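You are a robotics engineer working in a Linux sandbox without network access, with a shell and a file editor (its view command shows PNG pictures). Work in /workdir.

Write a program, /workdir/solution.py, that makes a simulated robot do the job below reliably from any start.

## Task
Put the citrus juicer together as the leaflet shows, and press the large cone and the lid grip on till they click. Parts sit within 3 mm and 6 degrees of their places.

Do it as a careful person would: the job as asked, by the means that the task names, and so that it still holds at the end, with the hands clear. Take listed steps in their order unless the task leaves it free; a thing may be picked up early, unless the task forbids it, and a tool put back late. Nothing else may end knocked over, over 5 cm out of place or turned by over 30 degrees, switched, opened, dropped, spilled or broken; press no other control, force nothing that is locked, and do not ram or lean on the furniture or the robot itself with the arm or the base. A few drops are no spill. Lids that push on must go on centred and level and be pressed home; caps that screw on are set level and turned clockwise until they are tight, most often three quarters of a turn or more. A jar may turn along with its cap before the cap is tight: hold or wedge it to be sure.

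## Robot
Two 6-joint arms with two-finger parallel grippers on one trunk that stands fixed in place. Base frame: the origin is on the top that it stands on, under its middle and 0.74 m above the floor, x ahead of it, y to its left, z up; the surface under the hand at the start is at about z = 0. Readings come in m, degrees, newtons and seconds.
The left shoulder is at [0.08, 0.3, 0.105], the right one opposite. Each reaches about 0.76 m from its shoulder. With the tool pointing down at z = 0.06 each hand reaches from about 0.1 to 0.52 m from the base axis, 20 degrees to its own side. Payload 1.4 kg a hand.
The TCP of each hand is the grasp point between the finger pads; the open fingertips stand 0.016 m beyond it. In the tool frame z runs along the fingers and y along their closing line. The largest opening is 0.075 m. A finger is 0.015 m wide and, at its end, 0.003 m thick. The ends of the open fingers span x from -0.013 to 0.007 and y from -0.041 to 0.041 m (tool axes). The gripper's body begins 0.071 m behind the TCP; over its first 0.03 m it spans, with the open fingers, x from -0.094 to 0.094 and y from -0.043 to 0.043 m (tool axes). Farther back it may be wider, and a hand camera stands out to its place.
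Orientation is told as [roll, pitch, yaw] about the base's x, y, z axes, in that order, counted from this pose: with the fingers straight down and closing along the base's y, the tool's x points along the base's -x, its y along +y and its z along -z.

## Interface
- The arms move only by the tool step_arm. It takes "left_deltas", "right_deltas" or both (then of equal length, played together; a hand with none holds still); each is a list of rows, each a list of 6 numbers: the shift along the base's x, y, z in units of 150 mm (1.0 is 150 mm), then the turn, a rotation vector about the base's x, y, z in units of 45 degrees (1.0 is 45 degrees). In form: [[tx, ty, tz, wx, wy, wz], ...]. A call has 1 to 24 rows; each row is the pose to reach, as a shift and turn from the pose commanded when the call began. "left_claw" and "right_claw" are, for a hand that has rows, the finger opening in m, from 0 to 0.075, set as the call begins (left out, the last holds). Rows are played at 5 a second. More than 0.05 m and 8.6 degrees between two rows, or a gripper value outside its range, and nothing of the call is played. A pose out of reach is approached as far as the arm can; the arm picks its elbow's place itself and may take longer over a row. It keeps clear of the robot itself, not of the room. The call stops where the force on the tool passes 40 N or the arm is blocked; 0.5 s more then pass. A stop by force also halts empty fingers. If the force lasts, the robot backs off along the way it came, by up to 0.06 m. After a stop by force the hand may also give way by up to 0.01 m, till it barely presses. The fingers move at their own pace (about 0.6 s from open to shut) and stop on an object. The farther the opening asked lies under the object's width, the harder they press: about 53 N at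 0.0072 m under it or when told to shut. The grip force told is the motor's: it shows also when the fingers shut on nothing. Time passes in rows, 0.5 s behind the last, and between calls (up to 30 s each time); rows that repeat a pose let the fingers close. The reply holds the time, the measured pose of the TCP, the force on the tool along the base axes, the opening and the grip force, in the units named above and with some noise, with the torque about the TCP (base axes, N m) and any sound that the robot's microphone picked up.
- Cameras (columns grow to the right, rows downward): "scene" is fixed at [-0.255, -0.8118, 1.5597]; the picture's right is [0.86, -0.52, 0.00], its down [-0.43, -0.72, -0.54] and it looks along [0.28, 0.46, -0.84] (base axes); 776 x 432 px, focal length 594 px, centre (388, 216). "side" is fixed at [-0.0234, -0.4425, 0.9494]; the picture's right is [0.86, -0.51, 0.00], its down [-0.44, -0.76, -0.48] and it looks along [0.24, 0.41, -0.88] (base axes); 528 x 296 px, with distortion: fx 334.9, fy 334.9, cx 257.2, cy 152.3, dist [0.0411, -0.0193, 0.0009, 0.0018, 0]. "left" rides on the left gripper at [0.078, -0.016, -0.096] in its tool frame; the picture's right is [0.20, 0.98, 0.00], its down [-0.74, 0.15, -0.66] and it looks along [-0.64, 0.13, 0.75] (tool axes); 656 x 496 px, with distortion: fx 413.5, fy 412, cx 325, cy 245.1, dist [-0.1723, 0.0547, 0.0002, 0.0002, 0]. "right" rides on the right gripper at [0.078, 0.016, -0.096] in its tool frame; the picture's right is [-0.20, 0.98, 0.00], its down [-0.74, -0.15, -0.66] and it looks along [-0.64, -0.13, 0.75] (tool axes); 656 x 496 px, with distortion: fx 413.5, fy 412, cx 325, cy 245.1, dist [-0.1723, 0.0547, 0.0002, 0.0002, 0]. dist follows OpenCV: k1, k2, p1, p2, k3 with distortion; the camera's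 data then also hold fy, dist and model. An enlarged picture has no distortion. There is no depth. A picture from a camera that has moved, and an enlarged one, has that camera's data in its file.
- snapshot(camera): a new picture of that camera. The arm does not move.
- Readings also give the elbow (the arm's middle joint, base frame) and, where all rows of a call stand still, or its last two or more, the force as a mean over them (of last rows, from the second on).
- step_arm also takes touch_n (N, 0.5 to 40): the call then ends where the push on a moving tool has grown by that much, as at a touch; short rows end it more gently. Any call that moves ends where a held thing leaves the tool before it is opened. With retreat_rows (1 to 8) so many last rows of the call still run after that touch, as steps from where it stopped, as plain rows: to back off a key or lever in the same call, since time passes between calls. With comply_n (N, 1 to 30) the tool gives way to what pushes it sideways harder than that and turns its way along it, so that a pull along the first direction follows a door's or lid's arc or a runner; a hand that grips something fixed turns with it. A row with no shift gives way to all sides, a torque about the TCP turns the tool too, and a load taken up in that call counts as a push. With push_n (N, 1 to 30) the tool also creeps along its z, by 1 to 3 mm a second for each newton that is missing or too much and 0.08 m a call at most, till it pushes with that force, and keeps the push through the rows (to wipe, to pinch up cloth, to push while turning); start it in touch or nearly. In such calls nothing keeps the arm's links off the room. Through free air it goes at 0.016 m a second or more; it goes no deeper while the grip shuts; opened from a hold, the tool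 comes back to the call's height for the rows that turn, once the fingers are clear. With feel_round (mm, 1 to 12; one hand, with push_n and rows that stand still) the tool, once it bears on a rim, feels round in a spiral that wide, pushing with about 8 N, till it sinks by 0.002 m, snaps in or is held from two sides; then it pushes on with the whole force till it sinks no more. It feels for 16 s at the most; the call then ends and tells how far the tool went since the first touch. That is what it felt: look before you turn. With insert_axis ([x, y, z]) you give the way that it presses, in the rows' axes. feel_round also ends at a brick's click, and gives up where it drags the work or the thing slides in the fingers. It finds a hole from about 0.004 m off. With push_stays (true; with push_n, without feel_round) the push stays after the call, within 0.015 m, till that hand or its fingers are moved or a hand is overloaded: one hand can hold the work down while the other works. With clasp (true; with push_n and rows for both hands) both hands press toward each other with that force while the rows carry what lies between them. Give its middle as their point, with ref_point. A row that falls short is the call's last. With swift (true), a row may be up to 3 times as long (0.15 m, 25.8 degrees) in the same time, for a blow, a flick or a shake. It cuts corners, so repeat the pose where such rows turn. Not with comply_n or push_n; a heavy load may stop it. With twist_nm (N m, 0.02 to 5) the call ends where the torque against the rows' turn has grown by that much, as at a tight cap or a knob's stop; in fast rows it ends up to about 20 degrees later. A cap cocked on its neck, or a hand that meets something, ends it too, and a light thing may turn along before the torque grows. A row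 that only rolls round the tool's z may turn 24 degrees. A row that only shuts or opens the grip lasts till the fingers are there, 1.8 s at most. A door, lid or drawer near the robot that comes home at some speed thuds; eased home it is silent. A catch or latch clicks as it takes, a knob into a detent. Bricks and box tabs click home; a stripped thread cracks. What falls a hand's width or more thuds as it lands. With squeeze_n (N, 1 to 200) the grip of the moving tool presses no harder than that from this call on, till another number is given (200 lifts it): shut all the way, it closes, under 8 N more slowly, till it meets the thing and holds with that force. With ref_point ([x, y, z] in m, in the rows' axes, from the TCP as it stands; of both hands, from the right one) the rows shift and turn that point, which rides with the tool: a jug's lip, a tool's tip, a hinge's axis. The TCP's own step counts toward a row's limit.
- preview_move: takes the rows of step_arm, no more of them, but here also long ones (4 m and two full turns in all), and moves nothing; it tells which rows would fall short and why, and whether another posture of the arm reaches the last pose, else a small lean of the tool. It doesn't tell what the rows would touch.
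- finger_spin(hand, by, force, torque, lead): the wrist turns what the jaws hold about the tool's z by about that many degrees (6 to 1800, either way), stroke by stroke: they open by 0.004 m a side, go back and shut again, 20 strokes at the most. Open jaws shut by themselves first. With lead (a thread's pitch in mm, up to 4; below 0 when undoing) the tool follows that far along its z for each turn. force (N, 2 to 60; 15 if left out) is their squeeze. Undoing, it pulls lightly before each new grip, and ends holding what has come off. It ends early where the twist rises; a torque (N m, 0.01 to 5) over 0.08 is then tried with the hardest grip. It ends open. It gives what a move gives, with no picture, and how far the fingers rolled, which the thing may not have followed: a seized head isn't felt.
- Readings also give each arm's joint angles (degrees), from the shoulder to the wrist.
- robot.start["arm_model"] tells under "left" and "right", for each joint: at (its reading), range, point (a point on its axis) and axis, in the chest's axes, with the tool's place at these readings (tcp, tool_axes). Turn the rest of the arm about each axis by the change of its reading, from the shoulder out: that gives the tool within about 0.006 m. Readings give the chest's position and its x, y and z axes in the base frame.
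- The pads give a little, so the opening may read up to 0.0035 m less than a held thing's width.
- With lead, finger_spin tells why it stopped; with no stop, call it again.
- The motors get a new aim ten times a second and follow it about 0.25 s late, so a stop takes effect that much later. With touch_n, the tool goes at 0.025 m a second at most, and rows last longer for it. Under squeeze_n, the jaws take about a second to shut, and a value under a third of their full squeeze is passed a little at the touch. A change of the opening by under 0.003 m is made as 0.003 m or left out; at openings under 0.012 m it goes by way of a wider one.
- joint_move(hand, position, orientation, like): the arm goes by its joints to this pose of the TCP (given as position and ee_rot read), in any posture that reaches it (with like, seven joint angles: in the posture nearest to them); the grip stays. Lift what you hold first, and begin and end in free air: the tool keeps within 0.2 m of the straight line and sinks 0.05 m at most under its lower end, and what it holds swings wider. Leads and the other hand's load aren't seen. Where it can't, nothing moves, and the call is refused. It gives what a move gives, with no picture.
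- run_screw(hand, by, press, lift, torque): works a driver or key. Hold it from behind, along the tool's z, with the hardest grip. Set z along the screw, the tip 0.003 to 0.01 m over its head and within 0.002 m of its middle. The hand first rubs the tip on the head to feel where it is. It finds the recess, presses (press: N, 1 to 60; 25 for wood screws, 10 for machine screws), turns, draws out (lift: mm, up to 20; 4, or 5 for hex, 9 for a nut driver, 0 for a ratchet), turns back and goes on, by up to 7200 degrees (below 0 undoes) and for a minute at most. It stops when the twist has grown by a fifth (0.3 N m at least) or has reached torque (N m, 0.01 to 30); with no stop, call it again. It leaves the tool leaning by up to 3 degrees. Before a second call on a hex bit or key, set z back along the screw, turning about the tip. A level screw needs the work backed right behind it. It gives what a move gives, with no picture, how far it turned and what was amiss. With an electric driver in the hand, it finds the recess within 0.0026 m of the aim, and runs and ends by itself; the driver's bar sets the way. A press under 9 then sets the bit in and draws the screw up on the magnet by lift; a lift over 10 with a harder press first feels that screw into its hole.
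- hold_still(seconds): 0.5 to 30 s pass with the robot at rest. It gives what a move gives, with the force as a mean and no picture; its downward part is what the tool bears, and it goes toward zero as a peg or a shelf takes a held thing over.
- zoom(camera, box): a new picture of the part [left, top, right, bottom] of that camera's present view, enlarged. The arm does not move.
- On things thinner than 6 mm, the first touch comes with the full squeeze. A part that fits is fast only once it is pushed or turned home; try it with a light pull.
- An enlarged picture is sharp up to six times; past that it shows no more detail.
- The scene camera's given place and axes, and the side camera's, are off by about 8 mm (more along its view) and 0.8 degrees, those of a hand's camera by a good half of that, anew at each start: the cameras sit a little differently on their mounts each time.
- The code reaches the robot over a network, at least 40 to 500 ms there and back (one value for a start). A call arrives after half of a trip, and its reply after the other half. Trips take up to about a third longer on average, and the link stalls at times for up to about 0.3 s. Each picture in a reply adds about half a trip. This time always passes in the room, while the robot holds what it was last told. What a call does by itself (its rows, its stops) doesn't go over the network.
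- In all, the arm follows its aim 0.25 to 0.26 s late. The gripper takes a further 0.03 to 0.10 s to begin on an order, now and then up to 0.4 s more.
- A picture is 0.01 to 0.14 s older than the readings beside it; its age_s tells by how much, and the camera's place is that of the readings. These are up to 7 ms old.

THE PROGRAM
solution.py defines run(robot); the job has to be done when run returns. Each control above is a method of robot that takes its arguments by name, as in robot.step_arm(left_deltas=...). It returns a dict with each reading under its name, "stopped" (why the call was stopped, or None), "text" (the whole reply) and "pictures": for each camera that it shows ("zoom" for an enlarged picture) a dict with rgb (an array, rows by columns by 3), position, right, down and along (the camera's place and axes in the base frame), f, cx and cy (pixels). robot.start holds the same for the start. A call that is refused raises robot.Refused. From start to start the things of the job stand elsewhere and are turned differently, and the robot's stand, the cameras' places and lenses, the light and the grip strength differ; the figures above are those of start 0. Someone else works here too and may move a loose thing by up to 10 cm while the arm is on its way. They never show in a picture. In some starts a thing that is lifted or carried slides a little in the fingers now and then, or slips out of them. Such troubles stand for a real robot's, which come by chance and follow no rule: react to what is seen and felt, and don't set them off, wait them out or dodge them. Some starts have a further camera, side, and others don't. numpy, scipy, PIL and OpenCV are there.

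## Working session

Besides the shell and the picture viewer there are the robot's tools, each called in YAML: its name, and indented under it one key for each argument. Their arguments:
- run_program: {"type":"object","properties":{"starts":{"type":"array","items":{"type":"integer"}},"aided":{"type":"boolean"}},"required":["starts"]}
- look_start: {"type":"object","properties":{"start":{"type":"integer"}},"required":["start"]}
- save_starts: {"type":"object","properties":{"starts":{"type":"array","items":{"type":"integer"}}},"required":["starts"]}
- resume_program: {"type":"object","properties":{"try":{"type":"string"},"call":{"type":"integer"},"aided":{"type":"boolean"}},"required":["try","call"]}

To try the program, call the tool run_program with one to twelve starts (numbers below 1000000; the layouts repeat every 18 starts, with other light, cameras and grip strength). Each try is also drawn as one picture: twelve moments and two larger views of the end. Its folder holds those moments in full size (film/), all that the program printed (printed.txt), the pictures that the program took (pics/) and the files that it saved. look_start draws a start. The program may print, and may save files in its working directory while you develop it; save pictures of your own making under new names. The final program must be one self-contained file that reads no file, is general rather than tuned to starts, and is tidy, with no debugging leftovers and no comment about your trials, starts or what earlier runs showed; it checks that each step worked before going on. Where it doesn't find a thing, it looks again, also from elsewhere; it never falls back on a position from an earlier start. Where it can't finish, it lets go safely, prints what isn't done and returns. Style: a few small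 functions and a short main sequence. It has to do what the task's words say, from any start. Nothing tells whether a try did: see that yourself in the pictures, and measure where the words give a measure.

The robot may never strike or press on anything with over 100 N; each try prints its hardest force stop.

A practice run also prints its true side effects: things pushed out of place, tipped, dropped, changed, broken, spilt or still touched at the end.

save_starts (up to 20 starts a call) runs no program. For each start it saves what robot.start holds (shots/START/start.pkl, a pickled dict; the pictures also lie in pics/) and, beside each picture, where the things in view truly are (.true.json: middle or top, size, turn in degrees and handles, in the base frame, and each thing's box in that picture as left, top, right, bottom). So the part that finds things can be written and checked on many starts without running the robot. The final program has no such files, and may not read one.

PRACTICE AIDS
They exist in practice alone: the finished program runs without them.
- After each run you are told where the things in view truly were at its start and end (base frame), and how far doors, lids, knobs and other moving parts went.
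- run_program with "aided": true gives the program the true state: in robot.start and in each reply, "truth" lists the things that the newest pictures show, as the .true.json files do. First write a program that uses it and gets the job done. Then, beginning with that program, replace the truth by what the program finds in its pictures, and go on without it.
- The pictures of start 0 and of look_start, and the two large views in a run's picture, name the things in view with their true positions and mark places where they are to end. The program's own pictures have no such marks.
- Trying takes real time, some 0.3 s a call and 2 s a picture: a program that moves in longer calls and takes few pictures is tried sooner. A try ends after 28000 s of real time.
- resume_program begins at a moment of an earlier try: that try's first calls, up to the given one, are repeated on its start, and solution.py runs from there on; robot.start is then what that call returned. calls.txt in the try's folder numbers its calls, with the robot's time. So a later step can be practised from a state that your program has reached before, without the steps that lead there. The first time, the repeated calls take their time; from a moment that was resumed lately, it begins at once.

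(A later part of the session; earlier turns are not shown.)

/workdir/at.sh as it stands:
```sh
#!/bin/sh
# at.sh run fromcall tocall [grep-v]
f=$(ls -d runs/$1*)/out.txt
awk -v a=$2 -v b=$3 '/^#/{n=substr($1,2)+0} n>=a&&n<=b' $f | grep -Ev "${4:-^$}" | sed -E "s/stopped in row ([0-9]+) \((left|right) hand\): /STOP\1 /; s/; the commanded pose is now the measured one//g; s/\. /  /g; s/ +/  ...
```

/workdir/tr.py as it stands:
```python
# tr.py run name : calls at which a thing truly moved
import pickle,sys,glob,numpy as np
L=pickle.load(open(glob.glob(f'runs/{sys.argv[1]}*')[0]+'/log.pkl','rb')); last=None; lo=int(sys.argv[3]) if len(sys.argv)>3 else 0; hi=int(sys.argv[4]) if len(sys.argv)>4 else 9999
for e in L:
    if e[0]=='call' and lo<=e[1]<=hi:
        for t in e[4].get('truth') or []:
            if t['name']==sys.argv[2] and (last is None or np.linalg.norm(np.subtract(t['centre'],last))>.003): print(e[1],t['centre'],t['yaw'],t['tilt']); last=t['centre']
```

run_program:
  starts: [55,57,58,59,60,61,63,64,65,67,69,71]
  aided: true

```text
start 55: the program ran to its end; ended at 1070 s after 498 calls; force stops 0; side effects: none; picture: runs/023_start55/film.png
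truly, at the start (base frame, m): juicer motor base middle [0.395, 0.005, 0.038], turned -96.0 degrees; drive shaft middle [0.254, 0.17, 0.062], turned -89.0 degrees; juice jug middle [0.247, 0.408, 0.051], turned -62.0 degrees; green collar middle [0.336, 0.231, 0.015], turned 12.0 degrees; white strainer middle [0.293, -0.342, 0.028], turned -90.0 degrees; pulp disc middle [0.439, 0.161, 0.017], turned 177.0 degrees; small cone middle [0.216, -0.173, 0.031], turned -147.0 degrees; juicer lid middle [0.44, -0.196, 0.045], turned -90.0 degrees; large cone middle [0.415, 0.349, 0.037], turned -130.0 degrees; lid grip middle [0.528, -0.453, 0.016], turned 1.0 degrees; blue drying board middle [0.372, 0.292, 0.017], turned -89.0 degrees; blue drying board middle [0.371, -0.266, 0.004], turned -90.0 degrees; red napkin middle [0.308, -0.572, 0.021], its own corners [[0.313, -0.552, 0.001], [0.404, -0.596, 0.002], [0.371, -0.49, 0.001], [0.207, -0.534, 0.001]], 33% lying open; juicer leaflet middle [0.665, -0.033, 0.133], turned -93.0 degrees
truly, at the end (base frame, m): juicer motor base middle [0.395, 0.005, 0.038], turned -96.0 degrees; juice jug middle [0.376, 0.002, 0.098], turned -170.0 degrees; green collar middle [0.395, 0.005, 0.109], turned -18.0 degrees; white strainer middle [0.396, 0.006, 0.14], turned -33.0 degrees; pulp disc middle [0.396, 0.005, 0.132], turned 148.0 degrees; small cone middle [0.396, 0.004, 0.163], turned -97.0 degrees; juicer lid middle [0.396, 0.007, 0.19], turned -48.0 degrees; large cone middle [0.396, 0.004, 0.172], turned -167.0 degrees; lid grip middle [0.396, 0.007, 0.225], turned 67.0 degrees; blue drying board middle [0.372, 0.292, 0.017], turned -89.0 degrees; blue drying board middle [0.371, -0.266, 0.004], turned -90.0 degrees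; red napkin middle [0.308, -0.572, 0.021], its own corners [[0.313, -0.552, 0.001], [0.404, -0.596, 0.002], [0.371, -0.49, 0.001], [0.207, -0.534, 0.001]], 33% lying open
calls 498 t 1070.2 cpu 229

start 57: the program ran to its end; ended at 1162 s after 518 calls; force stops 0; side effects: none; picture: runs/023_start57/film.png
truly, at the start (base frame, m): juicer motor base middle [0.332, -0.038, 0.038], turned -100.0 degrees; drive shaft middle [0.18, 0.141, 0.062], turned -94.0 degrees; juice jug middle [0.24, 0.361, 0.051], turned -16.0 degrees; green collar middle [0.275, 0.19, 0.015], turned -138.0 degrees; white strainer middle [0.228, -0.41, 0.028], turned -91.0 degrees; pulp disc middle [0.384, 0.167, 0.017], turned 83.0 degrees; small cone middle [0.15, -0.197, 0.031], turned -19.0 degrees; juicer lid middle [0.379, -0.268, 0.045], turned -91.0 degrees; large cone middle [0.495, 0.325, 0.034], turned 78.0 degrees; lid grip middle [0.437, -0.414, 0.019], turned 98.0 degrees; blue drying board middle [0.308, 0.252, 0.017], turned -94.0 degrees; blue drying board middle [0.307, -0.336, 0.004], turned -91.0 degrees; juicer leaflet middle [0.612, -0.014, 0.133], turned -89.0 degrees; red napkin middle [0.258, -0.622, 0.021], its own corners [[0.263, -0.602, 0.001], [0.354, -0.646, 0.002], [0.321, -0.54, 0.001], [0.157, -0.584, 0.001]], 33% lying open
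truly, at the end (base frame, m): juicer motor base middle [0.332, -0.038, 0.038], turned -100.0 degrees; drive shaft middle [0.331, -0.039, 0.109], turned -98.0 degrees; juice jug middle [0.322, -0.055, 0.098], turned -118.0 degrees; green collar middle [0.331, -0.039, 0.109], turned -169.0 degrees; white strainer middle [0.33, -0.039, 0.14], turned -4.0 degrees; pulp disc middle [0.33, -0.04, 0.132], turned 49.0 degrees; small cone middle [0.33, -0.041, 0.163], turned 24.0 degrees; juicer lid middle [0.33, -0.039, 0.19], turned -43.0 degrees; large cone middle [0.33, -0.041, 0.172], turned 36.0 degrees; lid grip middle [0.33, -0.039, 0.225], turned 148.0 degrees; blue drying board middle [0.307, -0.336, 0.004], turned -91.0 degrees; blue drying board middle [0.308, 0.252, 0.017], turned -94.0 degrees; red napkin middle [0.258, -0.622, 0.021], its own corners [[0.263, -0.602, 0.001], [0.354, -0.646, 0.002], [0.321, -0.54, 0.001], [0.157, -0.584, 0.001]], 33% lying open
calls 518 t 1161.9 cpu 191

start 58: the program ran to its end; ended at 1185 s after 499 calls; force stops 0; side effects: none; picture: runs/023_start58/film.png
truly, at the start (base frame, m): juicer motor base middle [0.364, -0.011, 0.038], turned -85.0 degrees; drive shaft middle [0.233, 0.163, 0.062], turned -93.0 degrees; juice jug middle [0.269, 0.397, 0.051], turned -24.0 degrees; green collar middle [0.316, 0.2, 0.015], turned 11.0 degrees; white strainer middle [0.297, -0.355, 0.028], turned -90.0 degrees; pulp disc middle [0.445, 0.182, 0.017], turned -93.0 degrees; small cone middle [0.192, -0.147, 0.028], turned -143.0 degrees; juicer lid middle [0.445, -0.21, 0.045], turned -90.0 degrees; large cone middle [0.504, 0.304, 0.037], turned 8.0 degrees; lid grip middle [0.554, -0.381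, 0.015], turned 113.0 degrees; blue drying board middle [0.36, 0.277, 0.017], turned -93.0 degrees; blue drying board middle [0.375, -0.28, 0.004], turned -90.0 degrees; red napkin middle [0.308, -0.572, 0.021], its own corners [[0.313, -0.552, 0.001], [0.404, -0.596, 0.002], [0.371, -0.49, 0.001], [0.207, -0.534, 0.001]], 33% lying open; juicer leaflet middle [0.653, -0.013, 0.133], turned -90.0 degrees
truly, at the end (base frame, m): juicer motor base middle [0.364, -0.011, 0.038], turned -85.0 degrees; drive shaft middle [0.365, -0.011, 0.109], turned -89.0 degrees; juice jug middle [0.372, -0.029, 0.098], turned -62.0 degrees; green collar middle [0.364, -0.011, 0.109], turned -16.0 degrees; white strainer middle [0.364, -0.011, 0.14], turned -22.0 degrees; pulp disc middle [0.364, -0.011, 0.132], turned -118.0 degrees; small cone middle [0.365, -0.011, 0.163], turned -89.0 degrees; juicer lid middle [0.365, -0.01, 0.19], turned -67.0 degrees; large cone middle [0.365, -0.011, 0.172], turned -29.0 degrees; lid grip middle [0.365, -0.01, 0.225], turned 144.0 degrees; blue drying board middle [0.36, 0.277, 0.017], turned -93.0 degrees; blue drying board middle [0.375, -0.28, 0.004], turned -90.0 degrees; red napkin middle [0.308, -0.572, 0.021], its own corners [[0.313, -0.552, 0.001], [0.404, -0.596, 0.002], [0.371, -0.49, 0.001], [0.207, -0.534, 0.001]], 33% lying open
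the base is not where it was; trying again
the base is not where it was; trying again
the base is not where it was; trying again
the collar is not where it was; trying again
the lid grip is not where it was; trying again
calls 499 t 1184.8 cpu 279

start 59: the program ran to its end; ended at 1576 s after 608 calls; force stops 0; side effects: none; picture: runs/023_start59/film.png
truly, at the start (base frame, m): juicer motor base middle [0.409, 0.009, 0.038], turned 179.0 degrees; drive shaft middle [0.255, 0.16, 0.062], turned -90.0 degrees; juice jug middle [0.249, 0.368, 0.051], turned 121.0 degrees; green collar middle [0.345, 0.137, 0.015], turned 111.0 degrees; white strainer middle [0.287, -0.338, 0.028], turned -89.0 degrees; pulp disc middle [0.465, 0.19, 0.017], turned -90.0 degrees; small cone middle [0.148, -0.134, 0.023], turned 88.0 degrees; juicer lid middle [0.432, -0.19, 0.045], turned -89.0 degrees; large cone middle [0.558, 0.294, 0.034], turned 105.0 degrees; lid grip middle [0.448, -0.466, 0.011], turned 165.0 degrees; blue drying board middle [0.375, 0.28, 0.017], turned -90.0 degrees; blue drying board middle [0.364, -0.261, 0.004], turned -89.0 degrees; red napkin middle [0.308, -0.572, 0.021], its own corners [[0.313, -0.552, 0.001], [0.404, -0.596, 0.002], [0.371, -0.49, 0.001], [0.207, -0.534, 0.001]], 33% lying open; juicer leaflet middle [0.669, 0.004, 0.133], turned -88.0 degrees
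truly, at the end (base frame, m): juicer motor base middle [0.409, 0.009, 0.038], turned 179.0 degrees; drive shaft middle [0.408, 0.009, 0.109], turned -124.0 degrees; juice jug middle [0.423, 0.022, 0.098], turned 44.0 degrees; green collar middle [0.409, 0.009, 0.109], turned 124.0 degrees; white strainer middle [0.408, 0.009, 0.14], turned -17.0 degrees; pulp disc middle [0.408, 0.009, 0.132], turned -122.0 degrees; small cone middle [0.408, 0.009, 0.163], turned 117.0 degrees; juicer lid middle [0.409, 0.009, 0.19], turned -62.0 degrees; large cone middle [0.408, 0.009, 0.172], turned 59.0 degrees; lid grip middle [0.432, -0.192, 0.019], turned -164.0 degrees; blue drying board middle [0.375, 0.28, 0.017], turned -90.0 degrees; blue drying board middle [0.364, -0.261, 0.004], turned -89.0 degrees; red napkin middle [0.308, -0.571, 0.02], its own corners [[0.312, -0.553, 0.002], [0.404, -0.595, 0.002], [0.371, -0.49, 0.001], [0.207, -0.534, 0.001]], 33% lying open
giving up. Not in place: lid grip
calls 608 t 1575.5 cpu 698

start 60: the program ran to its end; ended at 1008 s after 485 calls; force stops 0; side effects: none; picture: runs/023_start60/film.png
truly, at the start (base frame, m): juicer motor base middle [0.411, 0.145, 0.038], turned -90.0 degrees; drive shaft middle [0.245, 0.286, 0.062], turned -91.0 degrees; juice jug middle [0.222, 0.498, 0.051], turned 36.0 degrees; green collar middle [0.315, 0.337, 0.015], turned -104.0 degrees; white strainer middle [0.282, -0.211, 0.028], turned -89.0 degrees; pulp disc middle [0.456, 0.313, 0.017], turned -91.0 degrees; small cone middle [0.209, -0.035, 0.031], turned -146.0 degrees; juicer lid middle [0.428, -0.064, 0.045], turned -89.0 degrees; large cone middle [0.507, 0.451, 0.037], turned 133.0 degrees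; lid grip middle [0.412, -0.213, 0.019], turned 48.0 degrees; blue drying board middle [0.367, 0.404, 0.017], turned -91.0 degrees; blue drying board middle [0.359, -0.135, 0.004], turned -89.0 degrees; red napkin middle [0.308, -0.472, 0.021], its own corners [[0.313, -0.452, 0.001], [0.404, -0.496, 0.002], [0.371, -0.39, 0.001], [0.207, -0.434, 0.001]], 33% lying open; juicer leaflet middle [0.655, 0.132, 0.133], turned -92.0 degrees
truly, at the end (base frame, m): juicer motor base middle [0.411, 0.145, 0.038], turned -90.0 degrees; drive shaft middle [0.412, 0.145, 0.109], turned -91.0 degrees; juice jug middle [0.422, 0.128, 0.098], turned -57.0 degrees; green collar middle [0.411, 0.144, 0.109], turned -130.0 degrees; white strainer middle [0.412, 0.144, 0.14], turned -54.0 degrees; pulp disc middle [0.412, 0.144, 0.132], turned -116.0 degrees; small cone middle [0.411, 0.145, 0.163], turned -91.0 degrees; juicer lid middle [0.413, 0.144, 0.19], turned -70.0 degrees; large cone middle [0.411, 0.145, 0.172], turned 89.0 degrees; lid grip middle [0.413, 0.144, 0.225], turned 81.0 degrees; red napkin middle [0.308, -0.472, 0.021], its own corners [[0.313, -0.452, 0.001], [0.404, -0.496, 0.002], [0.371, -0.39, 0.001], [0.207, -0.434, 0.001]], 33% lying open; blue drying board middle [0.367, 0.404, 0.017], turned -91.0 degrees; blue drying board middle [0.359, -0.135, 0.004], turned -89.0 degrees
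the lid grip has left its place. Not in place: lid grip
calls 485 t 1007.5 cpu 197

start 61: the program ran to its end; ended at 1037 s after 465 calls; force stops 0; side effects: none; picture: runs/023_start61/film.png
truly, at the start (base frame, m): juicer motor base middle [0.372, 0.056, 0.038], turned -86.0 degrees; drive shaft middle [0.255, 0.21, 0.062], turned -90.0 degrees; juice jug middle [0.273, 0.431, 0.051], turned -133.0 degrees; green collar middle [0.343, 0.225, 0.015], turned 83.0 degrees; white strainer middle [0.264, -0.276, 0.028], turned 176.0 degrees; pulp disc middle [0.465, 0.24, 0.017], turned -90.0 degrees; small cone middle [0.226, -0.075, 0.031], turned -170.0 degrees; juicer lid middle [0.445, -0.16, 0.045], turned -90.0 degrees; large cone middle [0.515, 0.375, 0.037], turned -94.0 degrees; lid grip middle [0.511, -0.392, 0.019], turned 169.0 degrees; blue drying board middle [0.375, 0.33, 0.017], turned -90.0 degrees; blue drying board middle [0.375, -0.23, 0.004], turned -90.0 degrees; red napkin middle [0.308, -0.522, 0.021], its own corners [[0.313, -0.502, 0.001], [0.404, -0.546, 0.002], [0.371, -0.44, 0.001], [0.207, -0.484, 0.001]], 33% lying open; juicer leaflet middle [0.658, 0.053, 0.133], turned -92.0 degrees
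truly, at the end (base frame, m): juicer motor base middle [0.372, 0.056, 0.038], turned -86.0 degrees; drive shaft middle [0.373, 0.057, 0.109], turned -146.0 degrees; juice jug middle [0.355, 0.065, 0.098], turned 156.0 degrees; green collar middle [0.373, 0.057, 0.109], turned 63.0 degrees; white strainer middle [0.373, 0.057, 0.14], turned -124.0 degrees; pulp disc middle [0.374, 0.058, 0.132], turned -130.0 degrees; small cone middle [0.374, 0.058, 0.163], turned -146.0 degrees; juicer lid middle [0.373, 0.058, 0.19], turned -59.0 degrees; large cone middle [0.374, 0.058, 0.172], turned -141.0 degrees; lid grip middle [0.373, 0.058, 0.225], turned -137.0 degrees; blue drying board middle [0.375, 0.33, 0.017], turned -90.0 degrees; red napkin middle [0.308, -0.522, 0.021], its own corners [[0.313, -0.502, 0.001], [0.404, -0.546, 0.002], [0.371, -0.44, 0.001], [0.207, -0.484, 0.001]], 33% lying open; blue drying board middle [0.375, -0.23, 0.004], turned -90.0 degrees
calls 465 t 1037.2 cpu 195

start 63: the program ran to its end; ended at 1369 s after 621 calls; force stops 0; side effects: none; picture: runs/023_start63/film.png
truly, at the start (base frame, m): juicer motor base middle [0.444, 0.066, 0.038], turned -84.0 degrees; drive shaft middle [0.24, 0.216, 0.062], turned -86.0 degrees; juice jug middle [0.286, 0.427, 0.051], turned -6.0 degrees; green collar middle [0.344, 0.215, 0.015], turned 68.0 degrees; white strainer middle [0.297, -0.305, 0.028], turned -90.0 degrees; pulp disc middle [0.447, 0.259, 0.017], turned -86.0 degrees; small cone middle [0.126, -0.093, 0.023], turned -147.0 degrees; juicer lid middle [0.445, -0.16, 0.045], turned -90.0 degrees; large cone middle [0.473, 0.377, 0.037], turned 81.0 degrees; lid grip middle [0.562, -0.282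, 0.015], turned -105.0 degrees; blue drying board middle [0.352, 0.343, 0.017], turned -86.0 degrees; blue drying board middle [0.375, -0.23, 0.004], turned -90.0 degrees; red napkin middle [0.308, -0.522, 0.021], its own corners [[0.313, -0.502, 0.001], [0.404, -0.546, 0.002], [0.371, -0.44, 0.001], [0.207, -0.484, 0.001]], 33% lying open; juicer leaflet middle [0.676, 0.092, 0.133], turned -91.0 degrees
truly, at the end (base frame, m): juicer motor base middle [0.444, 0.066, 0.038], turned -84.0 degrees; drive shaft middle [0.445, 0.065, 0.109], turned -143.0 degrees; juice jug middle [0.452, 0.048, 0.098], turned -66.0 degrees; green collar middle [0.445, 0.065, 0.109], turned 52.0 degrees; white strainer middle [0.445, 0.065, 0.14], turned -62.0 degrees; pulp disc middle [0.446, 0.065, 0.132], turned -110.0 degrees; small cone middle [0.445, 0.065, 0.163], turned -83.0 degrees; juicer lid middle [0.446, 0.065, 0.19], turned -59.0 degrees; large cone middle [0.445, 0.065, 0.172], turned 38.0 degrees; lid grip middle [0.446, 0.065, 0.225], turned -162.0 degrees; blue drying board middle [0.352, 0.343, 0.017], turned -86.0 degrees; red napkin middle [0.308, -0.522, 0.021], its own corners [[0.313, -0.502, 0.001], [0.404, -0.546, 0.002], [0.371, -0.44, 0.001], [0.207, -0.484, 0.001]], 33% lying open; blue drying board middle [0.375, -0.23, 0.004], turned -90.0 degrees
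the jug does not go on; trying again
calls 621 t 1369.4 cpu 311

start 64: the program ran to its end; ended at 1133 s after 554 calls; force stops 0; side effects: none; picture: runs/023_start64/film.png
truly, at the start (base frame, m): juicer motor base middle [0.459, 0.004, 0.038], turned 93.0 degrees; drive shaft middle [0.235, 0.182, 0.062], turned -92.0 degrees; juice jug middle [0.288, 0.339, 0.051], turned 88.0 degrees; green collar middle [0.336, 0.18, 0.015], turned -47.0 degrees; white strainer middle [0.297, -0.355, 0.028], turned -90.0 degrees; pulp disc middle [0.446, 0.205, 0.017], turned -92.0 degrees; small cone middle [0.141, -0.184, 0.023], turned 90.0 degrees; juicer lid middle [0.445, -0.21, 0.045], turned -90.0 degrees; large cone middle [0.473, 0.4, 0.037], turned 65.0 degrees; lid grip middle [0.49, -0.384, 0.019], turned -66.0 degrees; blue drying board middle [0.359, 0.298, 0.017], turned -92.0 degrees; blue drying board middle [0.375, -0.28, 0.004], turned -90.0 degrees; red napkin middle [0.308, -0.572, 0.021], its own corners [[0.313, -0.552, 0.001], [0.404, -0.596, 0.002], [0.371, -0.49, 0.001], [0.207, -0.534, 0.001]], 33% lying open; juicer leaflet middle [0.66, 0.022, 0.133], turned -92.0 degrees
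truly, at the end (base frame, m): juicer motor base middle [0.459, 0.004, 0.038], turned 93.0 degrees; drive shaft middle [0.46, 0.004, 0.109], turned -145.0 degrees; juice jug middle [0.476, 0.014, 0.098], turned 33.0 degrees; green collar middle [0.459, 0.004, 0.109], turned -54.0 degrees; white strainer middle [0.46, 0.005, 0.14], turned -36.0 degrees; pulp disc middle [0.459, 0.005, 0.132], turned -111.0 degrees; small cone middle [0.46, 0.005, 0.163], turned 156.0 degrees; juicer lid middle [0.46, 0.005, 0.19], turned -58.0 degrees; large cone middle [0.46, 0.005, 0.172], turned 16.0 degrees; lid grip middle [0.46, 0.005, 0.225], turned -15.0 degrees; blue drying board middle [0.359, 0.298, 0.017], turned -92.0 degrees; blue drying board middle [0.375, -0.28, 0.004], turned -90.0 degrees; red napkin middle [0.308, -0.572, 0.021], its own corners [[0.313, -0.552, 0.001], [0.404, -0.596, 0.002], [0.371, -0.49, 0.001], [0.207, -0.534, 0.001]], 33% lying open
a pose is out of reach; trying again
calls 554 t 1132.5 cpu 217

start 65: the program ran to its end; ended at 1083 s after 455 calls; force stops 0; side effects: none; picture: runs/023_start65/film.png
truly, at the start (base frame, m): juicer motor base middle [0.392, 0.1, 0.038], turned 179.0 degrees; drive shaft middle [0.223, 0.268, 0.062], turned -96.0 degrees; juice jug middle [0.232, 0.481, 0.051], turned 132.0 degrees; green collar middle [0.288, 0.272, 0.015], turned -17.0 degrees; white strainer middle [0.297, -0.255, 0.028], turned -90.0 degrees; pulp disc middle [0.386, 0.268, 0.017], turned 86.0 degrees; small cone middle [0.115, -0.04, 0.023], turned 86.0 degrees; juicer lid middle [0.445, -0.11, 0.045], turned -90.0 degrees; large cone middle [0.482, 0.432, 0.037], turned -56.0 degrees; lid grip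 middle [0.489, -0.304, 0.019], turned 89.0 degrees; blue drying board middle [0.355, 0.375, 0.017], turned -96.0 degrees; blue drying board middle [0.375, -0.18, 0.004], turned -90.0 degrees; red napkin middle [0.308, -0.472, 0.021], its own corners [[0.313, -0.452, 0.001], [0.404, -0.496, 0.002], [0.371, -0.39, 0.001], [0.207, -0.434, 0.001]], 33% lying open; juicer leaflet middle [0.668, 0.095, 0.133], turned -88.0 degrees
truly, at the end (base frame, m): juicer motor base middle [0.392, 0.1, 0.038], turned 179.0 degrees; drive shaft middle [0.391, 0.101, 0.109], turned -117.0 degrees; juice jug middle [0.404, 0.116, 0.098], turned 52.0 degrees; green collar middle [0.391, 0.101, 0.109], turned -42.0 degrees; white strainer middle [0.391, 0.101, 0.14], turned -49.0 degrees; pulp disc middle [0.391, 0.101, 0.132], turned 64.0 degrees; small cone middle [0.391, 0.101, 0.163], turned 126.0 degrees; juicer lid middle [0.391, 0.102, 0.19], turned -81.0 degrees; large cone middle [0.391, 0.101, 0.172], turned -102.0 degrees; lid grip middle [0.391, 0.102, 0.225], turned 135.0 degrees; red napkin middle [0.308, -0.472, 0.021], its own corners [[0.313, -0.452, 0.001], [0.404, -0.496, 0.002], [0.371, -0.39, 0.001], [0.207, -0.434, 0.001]], 33% lying open; blue drying board middle [0.355, 0.375, 0.017], turned -96.0 degrees; blue drying board middle [0.375, -0.18, 0.004], turned -90.0 degrees
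calls 455 t 1082.8 cpu 193

start 67: the program ran to its end; ended at 1073 s after 482 calls; force stops 0; side effects: none; picture: runs/023_start67/film.png
truly, at the start (base frame, m): juicer motor base middle [0.43, 0.009, 0.038], turned -177.0 degrees; drive shaft middle [0.251, 0.165, 0.062], turned -90.0 degrees; juice jug middle [0.289, 0.381, 0.051], turned 33.0 degrees; green collar middle [0.296, 0.187, 0.015], turned -82.0 degrees; white strainer middle [0.284, -0.345, 0.028], turned -92.0 degrees; pulp disc middle [0.461, 0.193, 0.017], turned -90.0 degrees; small cone middle [0.121, -0.13, 0.023], turned -23.0 degrees; juicer lid middle [0.437, -0.205, 0.045], turned -92.0 degrees; large cone middle [0.51, 0.344, 0.037], turned 155.0 degrees; lid grip middle [0.449, -0.437, 0.019], turned -76.0 degrees; blue drying board middle [0.371, 0.284, 0.017], turned -90.0 degrees; blue drying board middle [0.364, -0.273, 0.004], turned -92.0 degrees; red napkin middle [0.308, -0.572, 0.021], its own corners [[0.313, -0.552, 0.001], [0.404, -0.596, 0.002], [0.371, -0.49, 0.001], [0.207, -0.534, 0.001]], 33% lying open; juicer leaflet middle [0.652, 0.045, 0.133], turned -90.0 degrees
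truly, at the end (base frame, m): juicer motor base middle [0.43, 0.009, 0.038], turned -177.0 degrees; drive shaft middle [0.431, 0.008, 0.109], turned -120.0 degrees; juice jug middle [0.448, 0.0, 0.098], turned -26.0 degrees; green collar middle [0.431, 0.008, 0.109], turned -101.0 degrees; white strainer middle [0.432, 0.008, 0.14], turned -46.0 degrees; pulp disc middle [0.431, 0.008, 0.132], turned -104.0 degrees; small cone middle [0.431, 0.008, 0.163], turned 58.0 degrees; juicer lid middle [0.433, 0.008, 0.19], turned -60.0 degrees; large cone middle [0.431, 0.008, 0.172], turned 100.0 degrees; lid grip middle [0.433, 0.008, 0.225], turned -18.0 degrees; blue drying board middle [0.371, 0.284, 0.017], turned -90.0 degrees; blue drying board middle [0.364, -0.273, 0.004], turned -92.0 degrees; red napkin middle [0.308, -0.572, 0.021], its own corners [[0.313, -0.552, 0.001], [0.404, -0.596, 0.002], [0.371, -0.49, 0.001], [0.207, -0.534, 0.001]], 33% lying open
calls 482 t 1072.5 cpu 229

start 69: the program ran to its end; ended at 1244 s after 520 calls; force stops 0; side effects: none; picture: runs/023_start69/film.png
truly, at the start (base frame, m): juicer motor base middle [0.384, 0.007, 0.038], turned -21.0 degrees; drive shaft middle [0.253, 0.173, 0.062], turned -87.0 degrees; juice jug middle [0.224, 0.389, 0.051], turned 97.0 degrees; green collar middle [0.332, 0.198, 0.015], turned 7.0 degrees; white strainer middle [0.294, -0.362, 0.028], turned -89.0 degrees; pulp disc middle [0.461, 0.216, 0.017], turned -87.0 degrees; small cone middle [0.106, -0.137, 0.023], turned -118.0 degrees; juicer lid middle [0.439, -0.214, 0.045], turned -89.0 degrees; large cone middle [0.499, 0.42, 0.037], turned 111.0 degrees; lid grip middle [0.452, -0.348,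 0.019], turned 39.0 degrees; blue drying board middle [0.37, -0.286, 0.004], turned -89.0 degrees; blue drying board middle [0.365, 0.3, 0.017], turned -87.0 degrees; red napkin middle [0.308, -0.572, 0.021], its own corners [[0.313, -0.552, 0.001], [0.404, -0.596, 0.002], [0.371, -0.49, 0.001], [0.207, -0.534, 0.001]], 33% lying open; juicer leaflet middle [0.674, 0.064, 0.133], turned -89.0 degrees
truly, at the end (base frame, m): juicer motor base middle [0.384, 0.007, 0.038], turned -21.0 degrees; drive shaft middle [0.384, 0.008, 0.109], turned -78.0 degrees; juice jug middle [0.403, 0.01, 0.098], turned 6.0 degrees; green collar middle [0.383, 0.008, 0.109], turned -13.0 degrees; white strainer middle [0.383, 0.009, 0.14], turned -28.0 degrees; pulp disc middle [0.383, 0.008, 0.132], turned -124.0 degrees; small cone middle [0.383, 0.008, 0.163], turned -75.0 degrees; juicer lid middle [0.384, 0.008, 0.19], turned -58.0 degrees; large cone middle [0.383, 0.008, 0.172], turned 46.0 degrees; lid grip middle [0.384, 0.008, 0.225], turned 94.0 degrees; blue drying board middle [0.365, 0.3, 0.017], turned -87.0 degrees; blue drying board middle [0.37, -0.286, 0.004], turned -89.0 degrees; red napkin middle [0.308, -0.572, 0.021], its own corners [[0.313, -0.552, 0.001], [0.404, -0.596, 0.002], [0.371, -0.49, 0.001], [0.207, -0.534, 0.001]], 33% lying open
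calls 520 t 1243.9 cpu 220

start 71: the program ran to its end; ended at 1102 s after 533 calls; force stops 0; side effects: none; picture: runs/023_start71/film.png
truly, at the start (base frame, m): juicer motor base middle [0.404, 0.005, 0.038], turned -107.0 degrees; drive shaft middle [0.23, 0.185, 0.062], turned -95.0 degrees; juice jug middle [0.29, 0.37, 0.051], turned 85.0 degrees; green collar middle [0.308, 0.204, 0.015], turned 123.0 degrees; white strainer middle [0.253, -0.377, 0.028], turned -89.0 degrees; pulp disc middle [0.442, 0.198, 0.017], turned -95.0 degrees; small cone middle [0.14, -0.147, 0.023], turned -23.0 degrees; juicer lid middle [0.445, -0.21, 0.045], turned -90.0 degrees; large cone middle [0.422, 0.309, 0.037], turned -101.0 degrees; lid grip middle [0.499, -0.354, 0.019], turned 148.0 degrees; blue drying board middle [0.36, 0.295, 0.017], turned -95.0 degrees; blue drying board middle [0.375, -0.28, 0.004], turned -90.0 degrees; red napkin middle [0.308, -0.572, 0.021], its own corners [[0.313, -0.552, 0.001], [0.404, -0.596, 0.002], [0.371, -0.49, 0.001], [0.207, -0.534, 0.001]], 33% lying open; juicer leaflet middle [0.66, 0.03, 0.133], turned -91.0 degrees
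truly, at the end (base frame, m): juicer motor base middle [0.404, 0.005, 0.038], turned -107.0 degrees; drive shaft middle [0.404, 0.004, 0.109], turned -109.0 degrees; juice jug middle [0.421, 0.012, 0.098], turned 23.0 degrees; green collar middle [0.404, 0.004, 0.109], turned 91.0 degrees; white strainer middle [0.404, 0.004, 0.14], turned -15.0 degrees; pulp disc middle [0.405, 0.003, 0.132], turned -106.0 degrees; small cone middle [0.405, 0.003, 0.163], turned 11.0 degrees; juicer lid middle [0.405, 0.005, 0.19], turned -61.0 degrees; large cone middle [0.405, 0.003, 0.172], turned -131.0 degrees; lid grip middle [0.405, 0.005, 0.225], turned -172.0 degrees; blue drying board middle [0.36, 0.295, 0.017], turned -95.0 degrees; blue drying board middle [0.375, -0.28, 0.004], turned -90.0 degrees; red napkin middle [0.308, -0.572, 0.021], its own corners [[0.313, -0.552, 0.001], [0.404, -0.596, 0.002], [0.371, -0.49, 0.001], [0.207, -0.534, 0.001]], 33% lying open
calls 533 t 1102.2 cpu 228
```

```bash
cd /workdir && python sm.py 023 | cut -c1-420
```

```text
023_start55 #498 t1070 | shaft r v 0.2 0.2 | jug l 0.4 v 1.1 0.5 | collar l v 0.5 0.5 | strainer r v 2.6 0.6 | pulp disc l v 1.2 0.8 | small cone r v~~ 0.3 0.2 | large cone l 0.5 v P *snap#364 | lid r v 1.0 0.6 | lid grip r REGRASP lay | lid grip r 0.6 v P *snap#485
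023_start57 #518 t1162 | shaft r v 0.1 0.1 | jug l 0.6 v 22.3 v 0.6 0.6 | collar l v 0.3 0.3 | strainer r v 1.9 0.5 | pulp disc l v 0.9 0.8 | small cone l v 0.2 0.2 | large cone l 1.2 v P *snap#395 | lid r v 1.0 0.5 | lid grip r 0.3 v v P *snap#504
023_start58 #499 t1185 
   !#17 the base is not where it was
   
   !#34 the base is not where it was
   
   !#53 the base is not where it was
   | shaft l v 0.1 0.1 | jug l 0.2 v 0.7 1.0 | collar l 
   !#182 the collar is not where it was
   | collar l v 0.6 0.7 | strainer r v 2.7 0.6 | pulp disc l v 0.6 0.4 | small cone l v 0.8 0.5 | large cone l 0.5 v P *snap#400 | lid r v 0.2 0.5 
   !#448 the lid grip is not where it was
   | lid grip r 0.4 v P *snap#485
023_start59 #608 t1576 | shaft r v 0.1 0.2 | jug l 0.2 v 0.3 0.7 | collar l v 0.5 0.2 | strainer r v 2.7 0.3 | pulp disc l v 1.7 0.6 | small cone l v 0.8 0.2 | large cone l 0.1 v P *snap#375 | lid r v 1.8 0.6 | lid grip r REGRASP lay | lid grip r REGRASP lay | lid grip r REGRASP lay | lid grip r REGRASP lay | lid grip r REGRASP lay | lid grip r REGRASP lay | lid grip r REGRASP lay 
   !#604 giving up
  
023_start60 #485 t1008 | shaft r v 2.1 0.5 | jug l 0.4 v 0.7 0.8 | collar l v 0.4 0.0 | strainer l v 1.5 0.3 | pulp disc l v 1.0 0.4 | small cone l v~ 0.3 0.3 | large cone l 1.1 v P *snap#369 | lid l v 2.3 0.4 | lid grip l 0.5 v P *snap#470 
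   !#483 the lid grip has left its place
  
023_start61 #465 t1037 | shaft l v 0.1 0.2 | jug l 0.3 v 0.9 0.6 | collar l v 0.7 0.3 | strainer r v 2.9 0.7 | pulp disc l v 1.7 0.6 | small cone l v 1.1 0.6 | large cone l 0.7 v P *snap#345 | lid r v 4.1 v 1.5 0.1 | lid grip r 0.4 v P *snap#451
023_start63 #621 t1369 | shaft l v 0.4 0.5 | jug l 0.1 v 22.2 v 22.5 v 23.1 v 22.8 
   !#216 the jug does not go on
   lay | jug l 0.2 v 1.3 0.2 | collar l v 0.8 0.4 | strainer l v 1.6 0.4 | pulp disc l v 0.3 0.4 | small cone l v~~ 0.4 0.3 | large cone l 1.1 v P *snap#487 | lid l v 0.4 0.4 | lid grip r REGRASP lay | lid grip l 0.5 v P *snap#606
023_start64 #554 t1132 | shaft l v 0.2 0.4 | jug l 0.4 v 1.3 0.8 | collar l v 52.2 v 52.2 v 0.3 0.1 | strainer r v 1.7 0.9 | pulp disc l v 1.0 0.8 | small cone l v~~ 0.4 
   !#394 a pose is out of reach
   1.2 | large cone l 1.3 v P *snap#443 | lid r v 0.4 0.5 | lid grip r 0.4 v P *snap#538
023_start65 #455 t1083 | shaft r v 0.0 0.4 | jug l 0.3 v 1.0 1.0 | collar l v 0.6 0.4 | strainer r v 3.9 0.6 | pulp disc l v 1.5 0.3 | small cone l v 0.8 0.2 | large cone l 0.5 v P *snap#354 | lid l v 1.7 0.3 | lid grip r 0.7 v P *snap#442
023_start67 #482 t1072 | shaft l v 0.1 0.1 | jug l 0.0 v 1.2 0.6 | collar l v 0.3 0.2 | strainer r v 1.3 1.1 | pulp disc l v 0.7 0.5 | small cone l v~~ 1.0 0.9 | large cone l 1.3 v P *snap#374 | lid r v 0.6 0.4 | lid grip r 0.4 v P *snap#469
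023_start69 #520 t1244 | shaft l v 0.3 0.4 | jug l 0.5 v 0.1 0.6 | collar l v 54.4 v 0.7 0.4 | strainer r v 2.9 0.6 | pulp disc l v 0.8 0.8 | small cone l v 1.0 0.3 | large cone l 0.8 v P *snap#412 | lid r v 0.4 0.5 | lid grip r 0.7 v P *snap#505
023_start71 #533 t1102 | shaft l v 0.4 0.2 | jug l 0.4 v 22.4 v 22.6 v 1.9 1.2 | collar l v 0.9 0.4 | strainer r v 2.9 0.7 | pulp disc l v 1.6 0.9 | small cone l v 0.8 0.3 | large cone l 0.6 v P *snap#429 | lid r v 0.5 0.5 | lid grip r 0.9 v P *snap#521
```

```bash
cd /workdir && grep -n "== plan lid grip\|detect.*lid grip" runs/023_start59/out.txt | cut -c1-170; echo; W=170 ./at.sh 023_start60 474 485; echo; W=170 ./at.sh 023_start58 1 56 '^#' | head -50
```

```text
21:   detect scene lid grip False 0.6
682:   detect right lid grip True 0.74
683:== plan lid grip right tilt 34.7 to (array([330.9, 122.5,  24.5]), array([0.5 , 0.87, 0.  ]))
715:   detect right lid grip True 0.75
716:== plan lid grip right tilt 34.9 to (array([330.9, 122.5,  24.5]), array([0.5 , 0.87, 0.  ]))
748:   detect right lid grip True 0.76
749:== plan lid grip right tilt 34.9 to (array([330.9, 122.5,  24.5]), array([0.5 , 0.87, 0.  ]))
781:   detect right lid grip True 0.75
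782:== plan lid grip right tilt 34.8 to (array([330.9, 122.5,  24.5]), array([0.5 , 0.87, 0.  ]))
814:   detect right lid grip True 0.75
815:== plan lid grip right tilt 34.9 to (array([330.9, 122.5,  24.5]), array([0.5 , 0.87, 0.  ]))
847:   detect right lid grip True 0.75
848:== plan lid grip right tilt 34.8 to (array([330.9, 122.5,  24.5]), array([0.5 , 0.87, 0.  ]))
880:   detect right lid grip True 0.76
881:== plan lid grip right tilt 34.8 to (array([330.9, 122.5,  24.5]), array([0.5 , 0.87, 0.  ]))

#474 t986 l n9 [406.7 152.9 265.1] F [0 0 0] w 52.6 
 p170 l lid: ok 0.43 inn [-0.1 0.3 -0.4] 0.7 err [-2.7 6.6 -1.5] tilt 0.5/0 true [2 -1 152.5]
 p170 l lid grip: ok 0.83 inn [-0.6 -2.2 3.4] 1.3 err [1.2 5.6 -3.6] tilt 0.6/0 true [2 -1 213.7]
 p171 r lid: ok 0.39 inn [-1 0.5 -0.8] 0.1 err [-2.6 6.6 -1.5] tilt 0.5/0 true [2 -1 152.5]
 SURPRISE 30
 p171 r lid grip: ok 0.76 inn [3 -2.7 10.6] 1.8 err [6 15.3 -5.5] tilt 1.2/0 true [2 -1 213.7]
#477 t992 r n13 [367.1 -247.6 304.2] F [2 2 3] w 75.0 
#478 t995 r n13 [294 -378.4 298.8] F [0 0 0] w 75.0 
#479 t998 l n12 [288.8 194.3 272.6] F [0 1 0] w 74.6 
 p172 l large cone: ok 0.43 inn [-1.5 -2.4 2.6] 0.3 err [-2.2 6.4 -1.8] tilt 0.2/0 true [0 0 142.3]
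#481 t1001 l n9 [298.7 196.2 326.5] F [0 1 -1] w 74.6 
 p173 l lid grip: NO 0.12 inn [5.4 -1.5 1.5] 0.5 err [6.1 15.2 -5.5] tilt 1.1/0 true [2 -1 213.7]
#483 t1003 l n6 [296.8 198.8 329.7] F [0 0 4] w 74.6 
 p174 l lid grip: NO 0.11 inn [5.5 -1.2 0.6] 0.4 err [6.1 15.2 -5.5] tilt 1.1/0 true [2 -1 213.7]
!! SETBACK the lid grip has left its place
#485 t1008 l n17 [286.6 393.1 293.9] F [0 0 -1] w 74.6 

 p0 l fingers: ok 0.98 inn [-1.7 -2.4 -12.1] 0.8 
 p1 r fingers: ok 0.99 inn [2.9 2.3 -3] 0.2 
 p2 l fingers: ok 0.99 inn [0 0.1 -0.2] 0.4 
 p3 r fingers: ok 1.00 inn [0.1 -0 0] 0.1 
== survey 
 p4 s base: ok 0.61 inn [0 0 0.] 0.0 err [-55.7 -359.6 23] tilt 4.5/0 true [0 0 0.]
 detect scene base False 0.61
 p4 s holder: ok 0.71 inn [0 0 0.] 0.0 err [-3.7 -5 -9] tilt 1.4/0
 detect scene holder False 0.71
 p7 s collar: ok 0.87 inn [0 0 0.] 0.0 err [3 11.9 -29] tilt 2.3/0
 detect scene collar False 0.87
 detect scene strainer False False
 p6 s pulp disc: ok 0.89 inn [0 0 0.] 0.0 err [1.8 13.3 -16.1] tilt 0.8/0
 detect scene pulp disc False 0.89
 detect scene small cone False False
 p6 s large cone: ok 0.92 inn [0 0 0.] 0.0 err [14 30.2 -25.3] tilt 1.6/0
 detect scene large cone False 0.92
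 detect scene lid grip False False
 detect scene lid False False
 p7 s jug: ok 0.53 inn [0 0 0.] 0.0 err [6.5 16.7 4.1] tilt 2.1/0
 detect scene jug False 0.53
== seek 
 p8 r base: ok 0.45 inn [-24.2 9.4 -16.2] 3.2 err [-75.8 -318.4 7.1] tilt 0.1/0 true [0 0 0.]
 p9 r base: ok 0.45 inn [0.4 0.7 1.4] 1.2 err [-69.5 -315.6 7.1] tilt 0.7/0 true [0 0 0.]
 detect right strainer False False
 detect right small cone False False
 detect right lid grip False False
 p9 r lid: ok 0.55 inn [0 0 0.] 0.0 err [21.6 2.8 -3.3] tilt 1.4/0
 detect right lid False 0.55
 p10 r base: NO 0.31 inn [-32.4 9.7 -6.2] 3.2 err [-69.1 -315.3 7.1] tilt 0.8/0 true [0 0 0.]
!! SETBACK the base is not where it was
== survey 
 p11 s base: ok 0.81 inn [0 0 0.] 0.0 err [-6 30.1 -14.6] tilt 2.5/0 true [0 0 0.]
 detect scene base False 0.81
 detect scene strainer False False
 detect scene small cone False False
 p12 s lid grip: ok 0.68 inn [0 0 0.] 0.0 err [1.7 31.4 -35.6] tilt 1.8/21
 detect scene lid grip False 0.68
== seek 
 SURPRISE 33
 p15 r base: ok 0.74 inn [-10.2 3.6 23.6] 2.3 err [9.8 14.4 -2.9] tilt 2.4/0 true [0 0 0.]
 p16 r base: ok 0.78 inn [0.1 0.1 0.1] 0.2 err [9.6 14.9 -3.2] tilt 2.4/0 true [0 0 0.]
 p16 r collar: ok 0.87 inn [-10.9 16.1 21.7] 1.9 err [8.3 27.5 -1.2] tilt 2.6/0
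 p16 r pulp disc: ok 0.78 inn [-0.9 4.9 -3.6] 1.5 err [6.4 24.6 -1.4] tilt 2.0/0
 p16 r large cone: ok 0.86 inn [0.1 6.1 -4.9] 2.7 err [9.2 25.2 -0] tilt 0.3/0
 p16 r lid: NO 0.25 inn [-0.7 0.3 -1.1] 1.4 err [28.5 7.1 -3.2] tilt 1.4/0
 detect right strainer False False
 detect right small cone False False
 p17 r base: ok 0.79 inn [-9 -5.1 -1.7] 1.7 err [3.6 20.7 -8.7] tilt 2.0/0 true [0 0 0.]
 p18 r base: ok 0.85 inn [-0 0 0.] 0.4 err [3.4 21.2 -8.7] tilt 1.9/0 true [0 0 0.]
```

```bash
cd /workdir && sed -n 678,750p runs/023_start59/out.txt | sed -E 's/ +/ /g; s/\[ /[/g' | cut -c1-130; python tr.py 023_start59 'lid grip' 440 520
```

```text
#422 t945 l n22 [284.1 378. 296.7] F [0 0 1] w 75.0 
#423 t949 r n14 [479.2 -287.3 180.6] F [5 -1 3] w 75.0 
#424 t952 r n14 [400.1 -457.3 106.8] F [1 0 0] w 75.0 
 p155 r lid grip: ok 0.74 n259 inn [0. 0. 0.] 0.0 sd 100.1 err [-7.3 -11.6 -1.7] tilt 179.5/180
 detect right lid grip True 0.74
== plan lid grip right tilt 34.7 to (array([330.9, 122.5, 24.5]), array([0.5 , 0.87, 0. ]))
== pick right lid grip 
#426 t987 r n18 [415.2 -454.8 69.4] F [-4 3 -1] w 53.0 
#427 t991 r n18 [436.6 -483.5 57.3] F [0 -1 1] w 53.0 
 p156 r lid grip: ok 0.74 n257 inn [-6.3 2.6 1.9] 0.2 sd 2.4 err [-12.2 -9.7 0.5] tilt 179.3/180
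#429 t994 r n8 [433. -481.3 49.6] F [-2 3 0] w 53.0 
 p157 r lid grip: ok 0.70 n250 inn [-0.6 0.6 -0. ] 0.7 sd 1.2 err [-12.8 -9.1 0.6] tilt 179.3/180
#431 t997 r n9 [431.8 -482. 23.7] F [0 0 0] w 53.0 
 p158 r lid grip: ok 0.74 n238 inn [-0. 0.4 -0.8] 0.3 sd 1.2 err [-12.8 -9.2 0.7] tilt 179.4/180
#433 t1000 r n8 [431.9 -482. 22.4] F [-2 1 1] w 53.0 
#434 t1002 r n7 [431.9 -481.4 22.5] F [-1 1 1] w 53.0 
#435 t1004 r n7 [432.1 -481.3 22.3] F [-1 1 1] w 53.0 
#436 t1006 r n7 [431.9 -481.5 22.4] F [-1 1 2] w 53.0 
#437 t1008 r n7 [432. -481.4 22.4] F [0 1 1] w 53.0 
#438 t1011 r n7 [431.7 -481.9 22.4] F [0 0 0] w 53.0 
#439 t1012 r n6 [431.9 -482. 22.8] F [0 0 0] w 30.6 
#440 t1016 r n11 [431.5 -481.3 62.1] F [1 -1 0] w 30.6 
 p159 r lid grip: ok 0.68 n186 inn [0.3 -1.1 -0.6] 0.9 sd 2.1 err [-12.9 -8.4 0.9] tilt 179.3/179
== lay_down right 
#442 t1021 r n18 [423.2 -204.8 71.4] F [0 0 0] w 30.6 
 p160 r lid grip: ok 0.73 n186 inn [-0. -0. -0.2] 0.4 sd 0.9 err [-10.9 -5.8 -1.3] tilt 179.7/180
#444 t1024 r n13 [423.9 -204.5 36.5] F [0 0 0] w 30.6 
#445 t1027 r n9 [423.4 -204.2 27.8] F [-2 1 0] w 30.6 
== release right 
#446 t1028 r n2 [423.5 -204.2 28.1] F [-1 1 0] w 30.6 
#447 t1030 r n6 [423.6 -204.5 28.2] F [0 0 0] w 53.6 
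#448 t1033 r n11 [423.2 -204.9 68.4] F [2 -1 0] w 53.6 
== seek 
== examine lid grip
#449 t1038 r n19 [386.7 -192. 85.9] F [5 0 1] w 75.0 
#450 t1043 r n18 [385.7 -207.6 113. ] F [-2 -2 -2] w 75.0 
 p161 r lid grip: ok 0.75 n259 inn [0. 0. 0.] 0.0 sd 100.1 err [-4.8 -3.6 -2.5] tilt 179.5/180
 detect right lid grip True 0.75
== plan lid grip right tilt 34.9 to (array([330.9, 122.5, 24.5]), array([0.5 , 0.87, 0. ]))
== pick right lid grip 
#452 t1078 r n19 [394.7 -190.9 71.8] F [-5 0 -2] w 53.0 
#453 t1082 r n18 [427. -201. 59.8] F [-1 1 0] w 53.0 
 p162 r lid grip: ok 0.80 n252 inn [-4.5 4.6 0.6] 0.3 sd 2.6 err [-9.1 -6.2 -2.1] tilt 179.6/180
#455 t1085 r n7 [423.3 -203.2 52.2] F [2 0 -1] w 53.0 
 p163 r lid grip: ok 0.82 n241 inn [0.4 0.6 -0.7] 0.3 sd 1.2 err [-9.1 -6.5 -2. ] tilt 179.6/180
#457 t1088 r n9 [423.8 -203.4 28.9] F [-1 1 0] w 53.0 
 p164 r lid grip: ok 0.75 n238 inn [-0.1 0.6 -0.5] 0.3 sd 1.1 err [-9.3 -6.8 -2. ] tilt 179.6/180
#459 t1090 r n8 [423.2 -203.2 27.2] F [0 1 1] w 53.0 
#460 t1092 r n7 [423. -203. 27.1] F [-2 0 0] w 53.0 
#461 t1095 r n7 [423. -203. 27.1] F [-1 2 1] w 53.0 
#462 t1097 r n7 [423.1 -202.5 27. ] F [0 0 1] w 53.0 
#463 t1099 r n7 [423.1 -202.3 26.8] F [-3 0 1] w 53.0 
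#464 t1101 r n7 [423.3 -202.8 26.9] F [0 0 1] w 53.0 
#465 t1103 r n6 [423.5 -203. 27.3] F [0 1 0] w 30.8 
#466 t1106 r n11 [422.6 -202.4 68.5] F [1 -1 0] w 30.8 
 p165 r lid grip: ok 0.73 n195 inn [-1. -1.7 -0.4] 0.4 sd 2.1 err [-9.7 -6. -0.8] tilt 179.8/180
== lay_down right 
#468 t1109 r n6 [422.8 -202.8 69. ] F [0 -1 0] w 30.8 
 p166 r lid grip: ok 0.72 n195 inn [-0. -0. -0.1] 0.0 sd 0.9 err [-9.8 -6. -1.1] tilt 179.8/180
#470 t1112 r n12 [421.2 -201.8 34.5] F [-2 1 0] w 30.8 
#471 t1115 r n8 [422.5 -202.2 27.3] F [0 0 0] w 30.8 
== release right 
#472 t1116 r n2 [422.5 -202.4 27.4] F [1 0 0] w 30.6 
#473 t1118 r n6 [422.4 -202.6 27.4] F [0 1 0] w 52.6 
#474 t1121 r n11 [420.9 -203. 68.9] F [-2 1 -1] w 52.6 
== seek 
== examine lid grip
#475 t1126 r n19 [385.1 -191.9 86. ] F [4 0 2] w 74.7 
#476 t1131 r n19 [384.9 -207.9 114. ] F [-1 0 -1] w 74.7 
 p167 r lid grip: ok 0.76 n259 inn [0. 0. 0.] 0.0 sd 100.1 err [-5.4 -3.7 -2.8] tilt 179.6/180
 detect right lid grip True 0.76
== plan lid grip right tilt 34.9 to (array([330.9, 122.5, 24.5]), array([0.5 , 0.87, 0. ]))
== pick right lid grip 
440 [0.448, -0.467, 0.05] 165.0 179
442 [0.434, -0.192, 0.062] -162.0 180
444 [0.434, -0.191, 0.028] -163.0 179
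445 [0.433, -0.191, 0.019] -163.0 180
466 [0.432, -0.191, 0.059] -163.0 180
470 [0.432, -0.191, 0.026] -163.0 180
471 [0.432, -0.191, 0.019] -163.0 180
492 [0.431, -0.19, 0.059] -164.0 180
496 [0.433, -0.192, 0.026] -164.0 180
497 [0.434, -0.192, 0.019] -164.0 180
518 [0.433, -0.192, 0.059] -164.0 180
520 [0.434, -0.192, 0.062] -164.0 180
```

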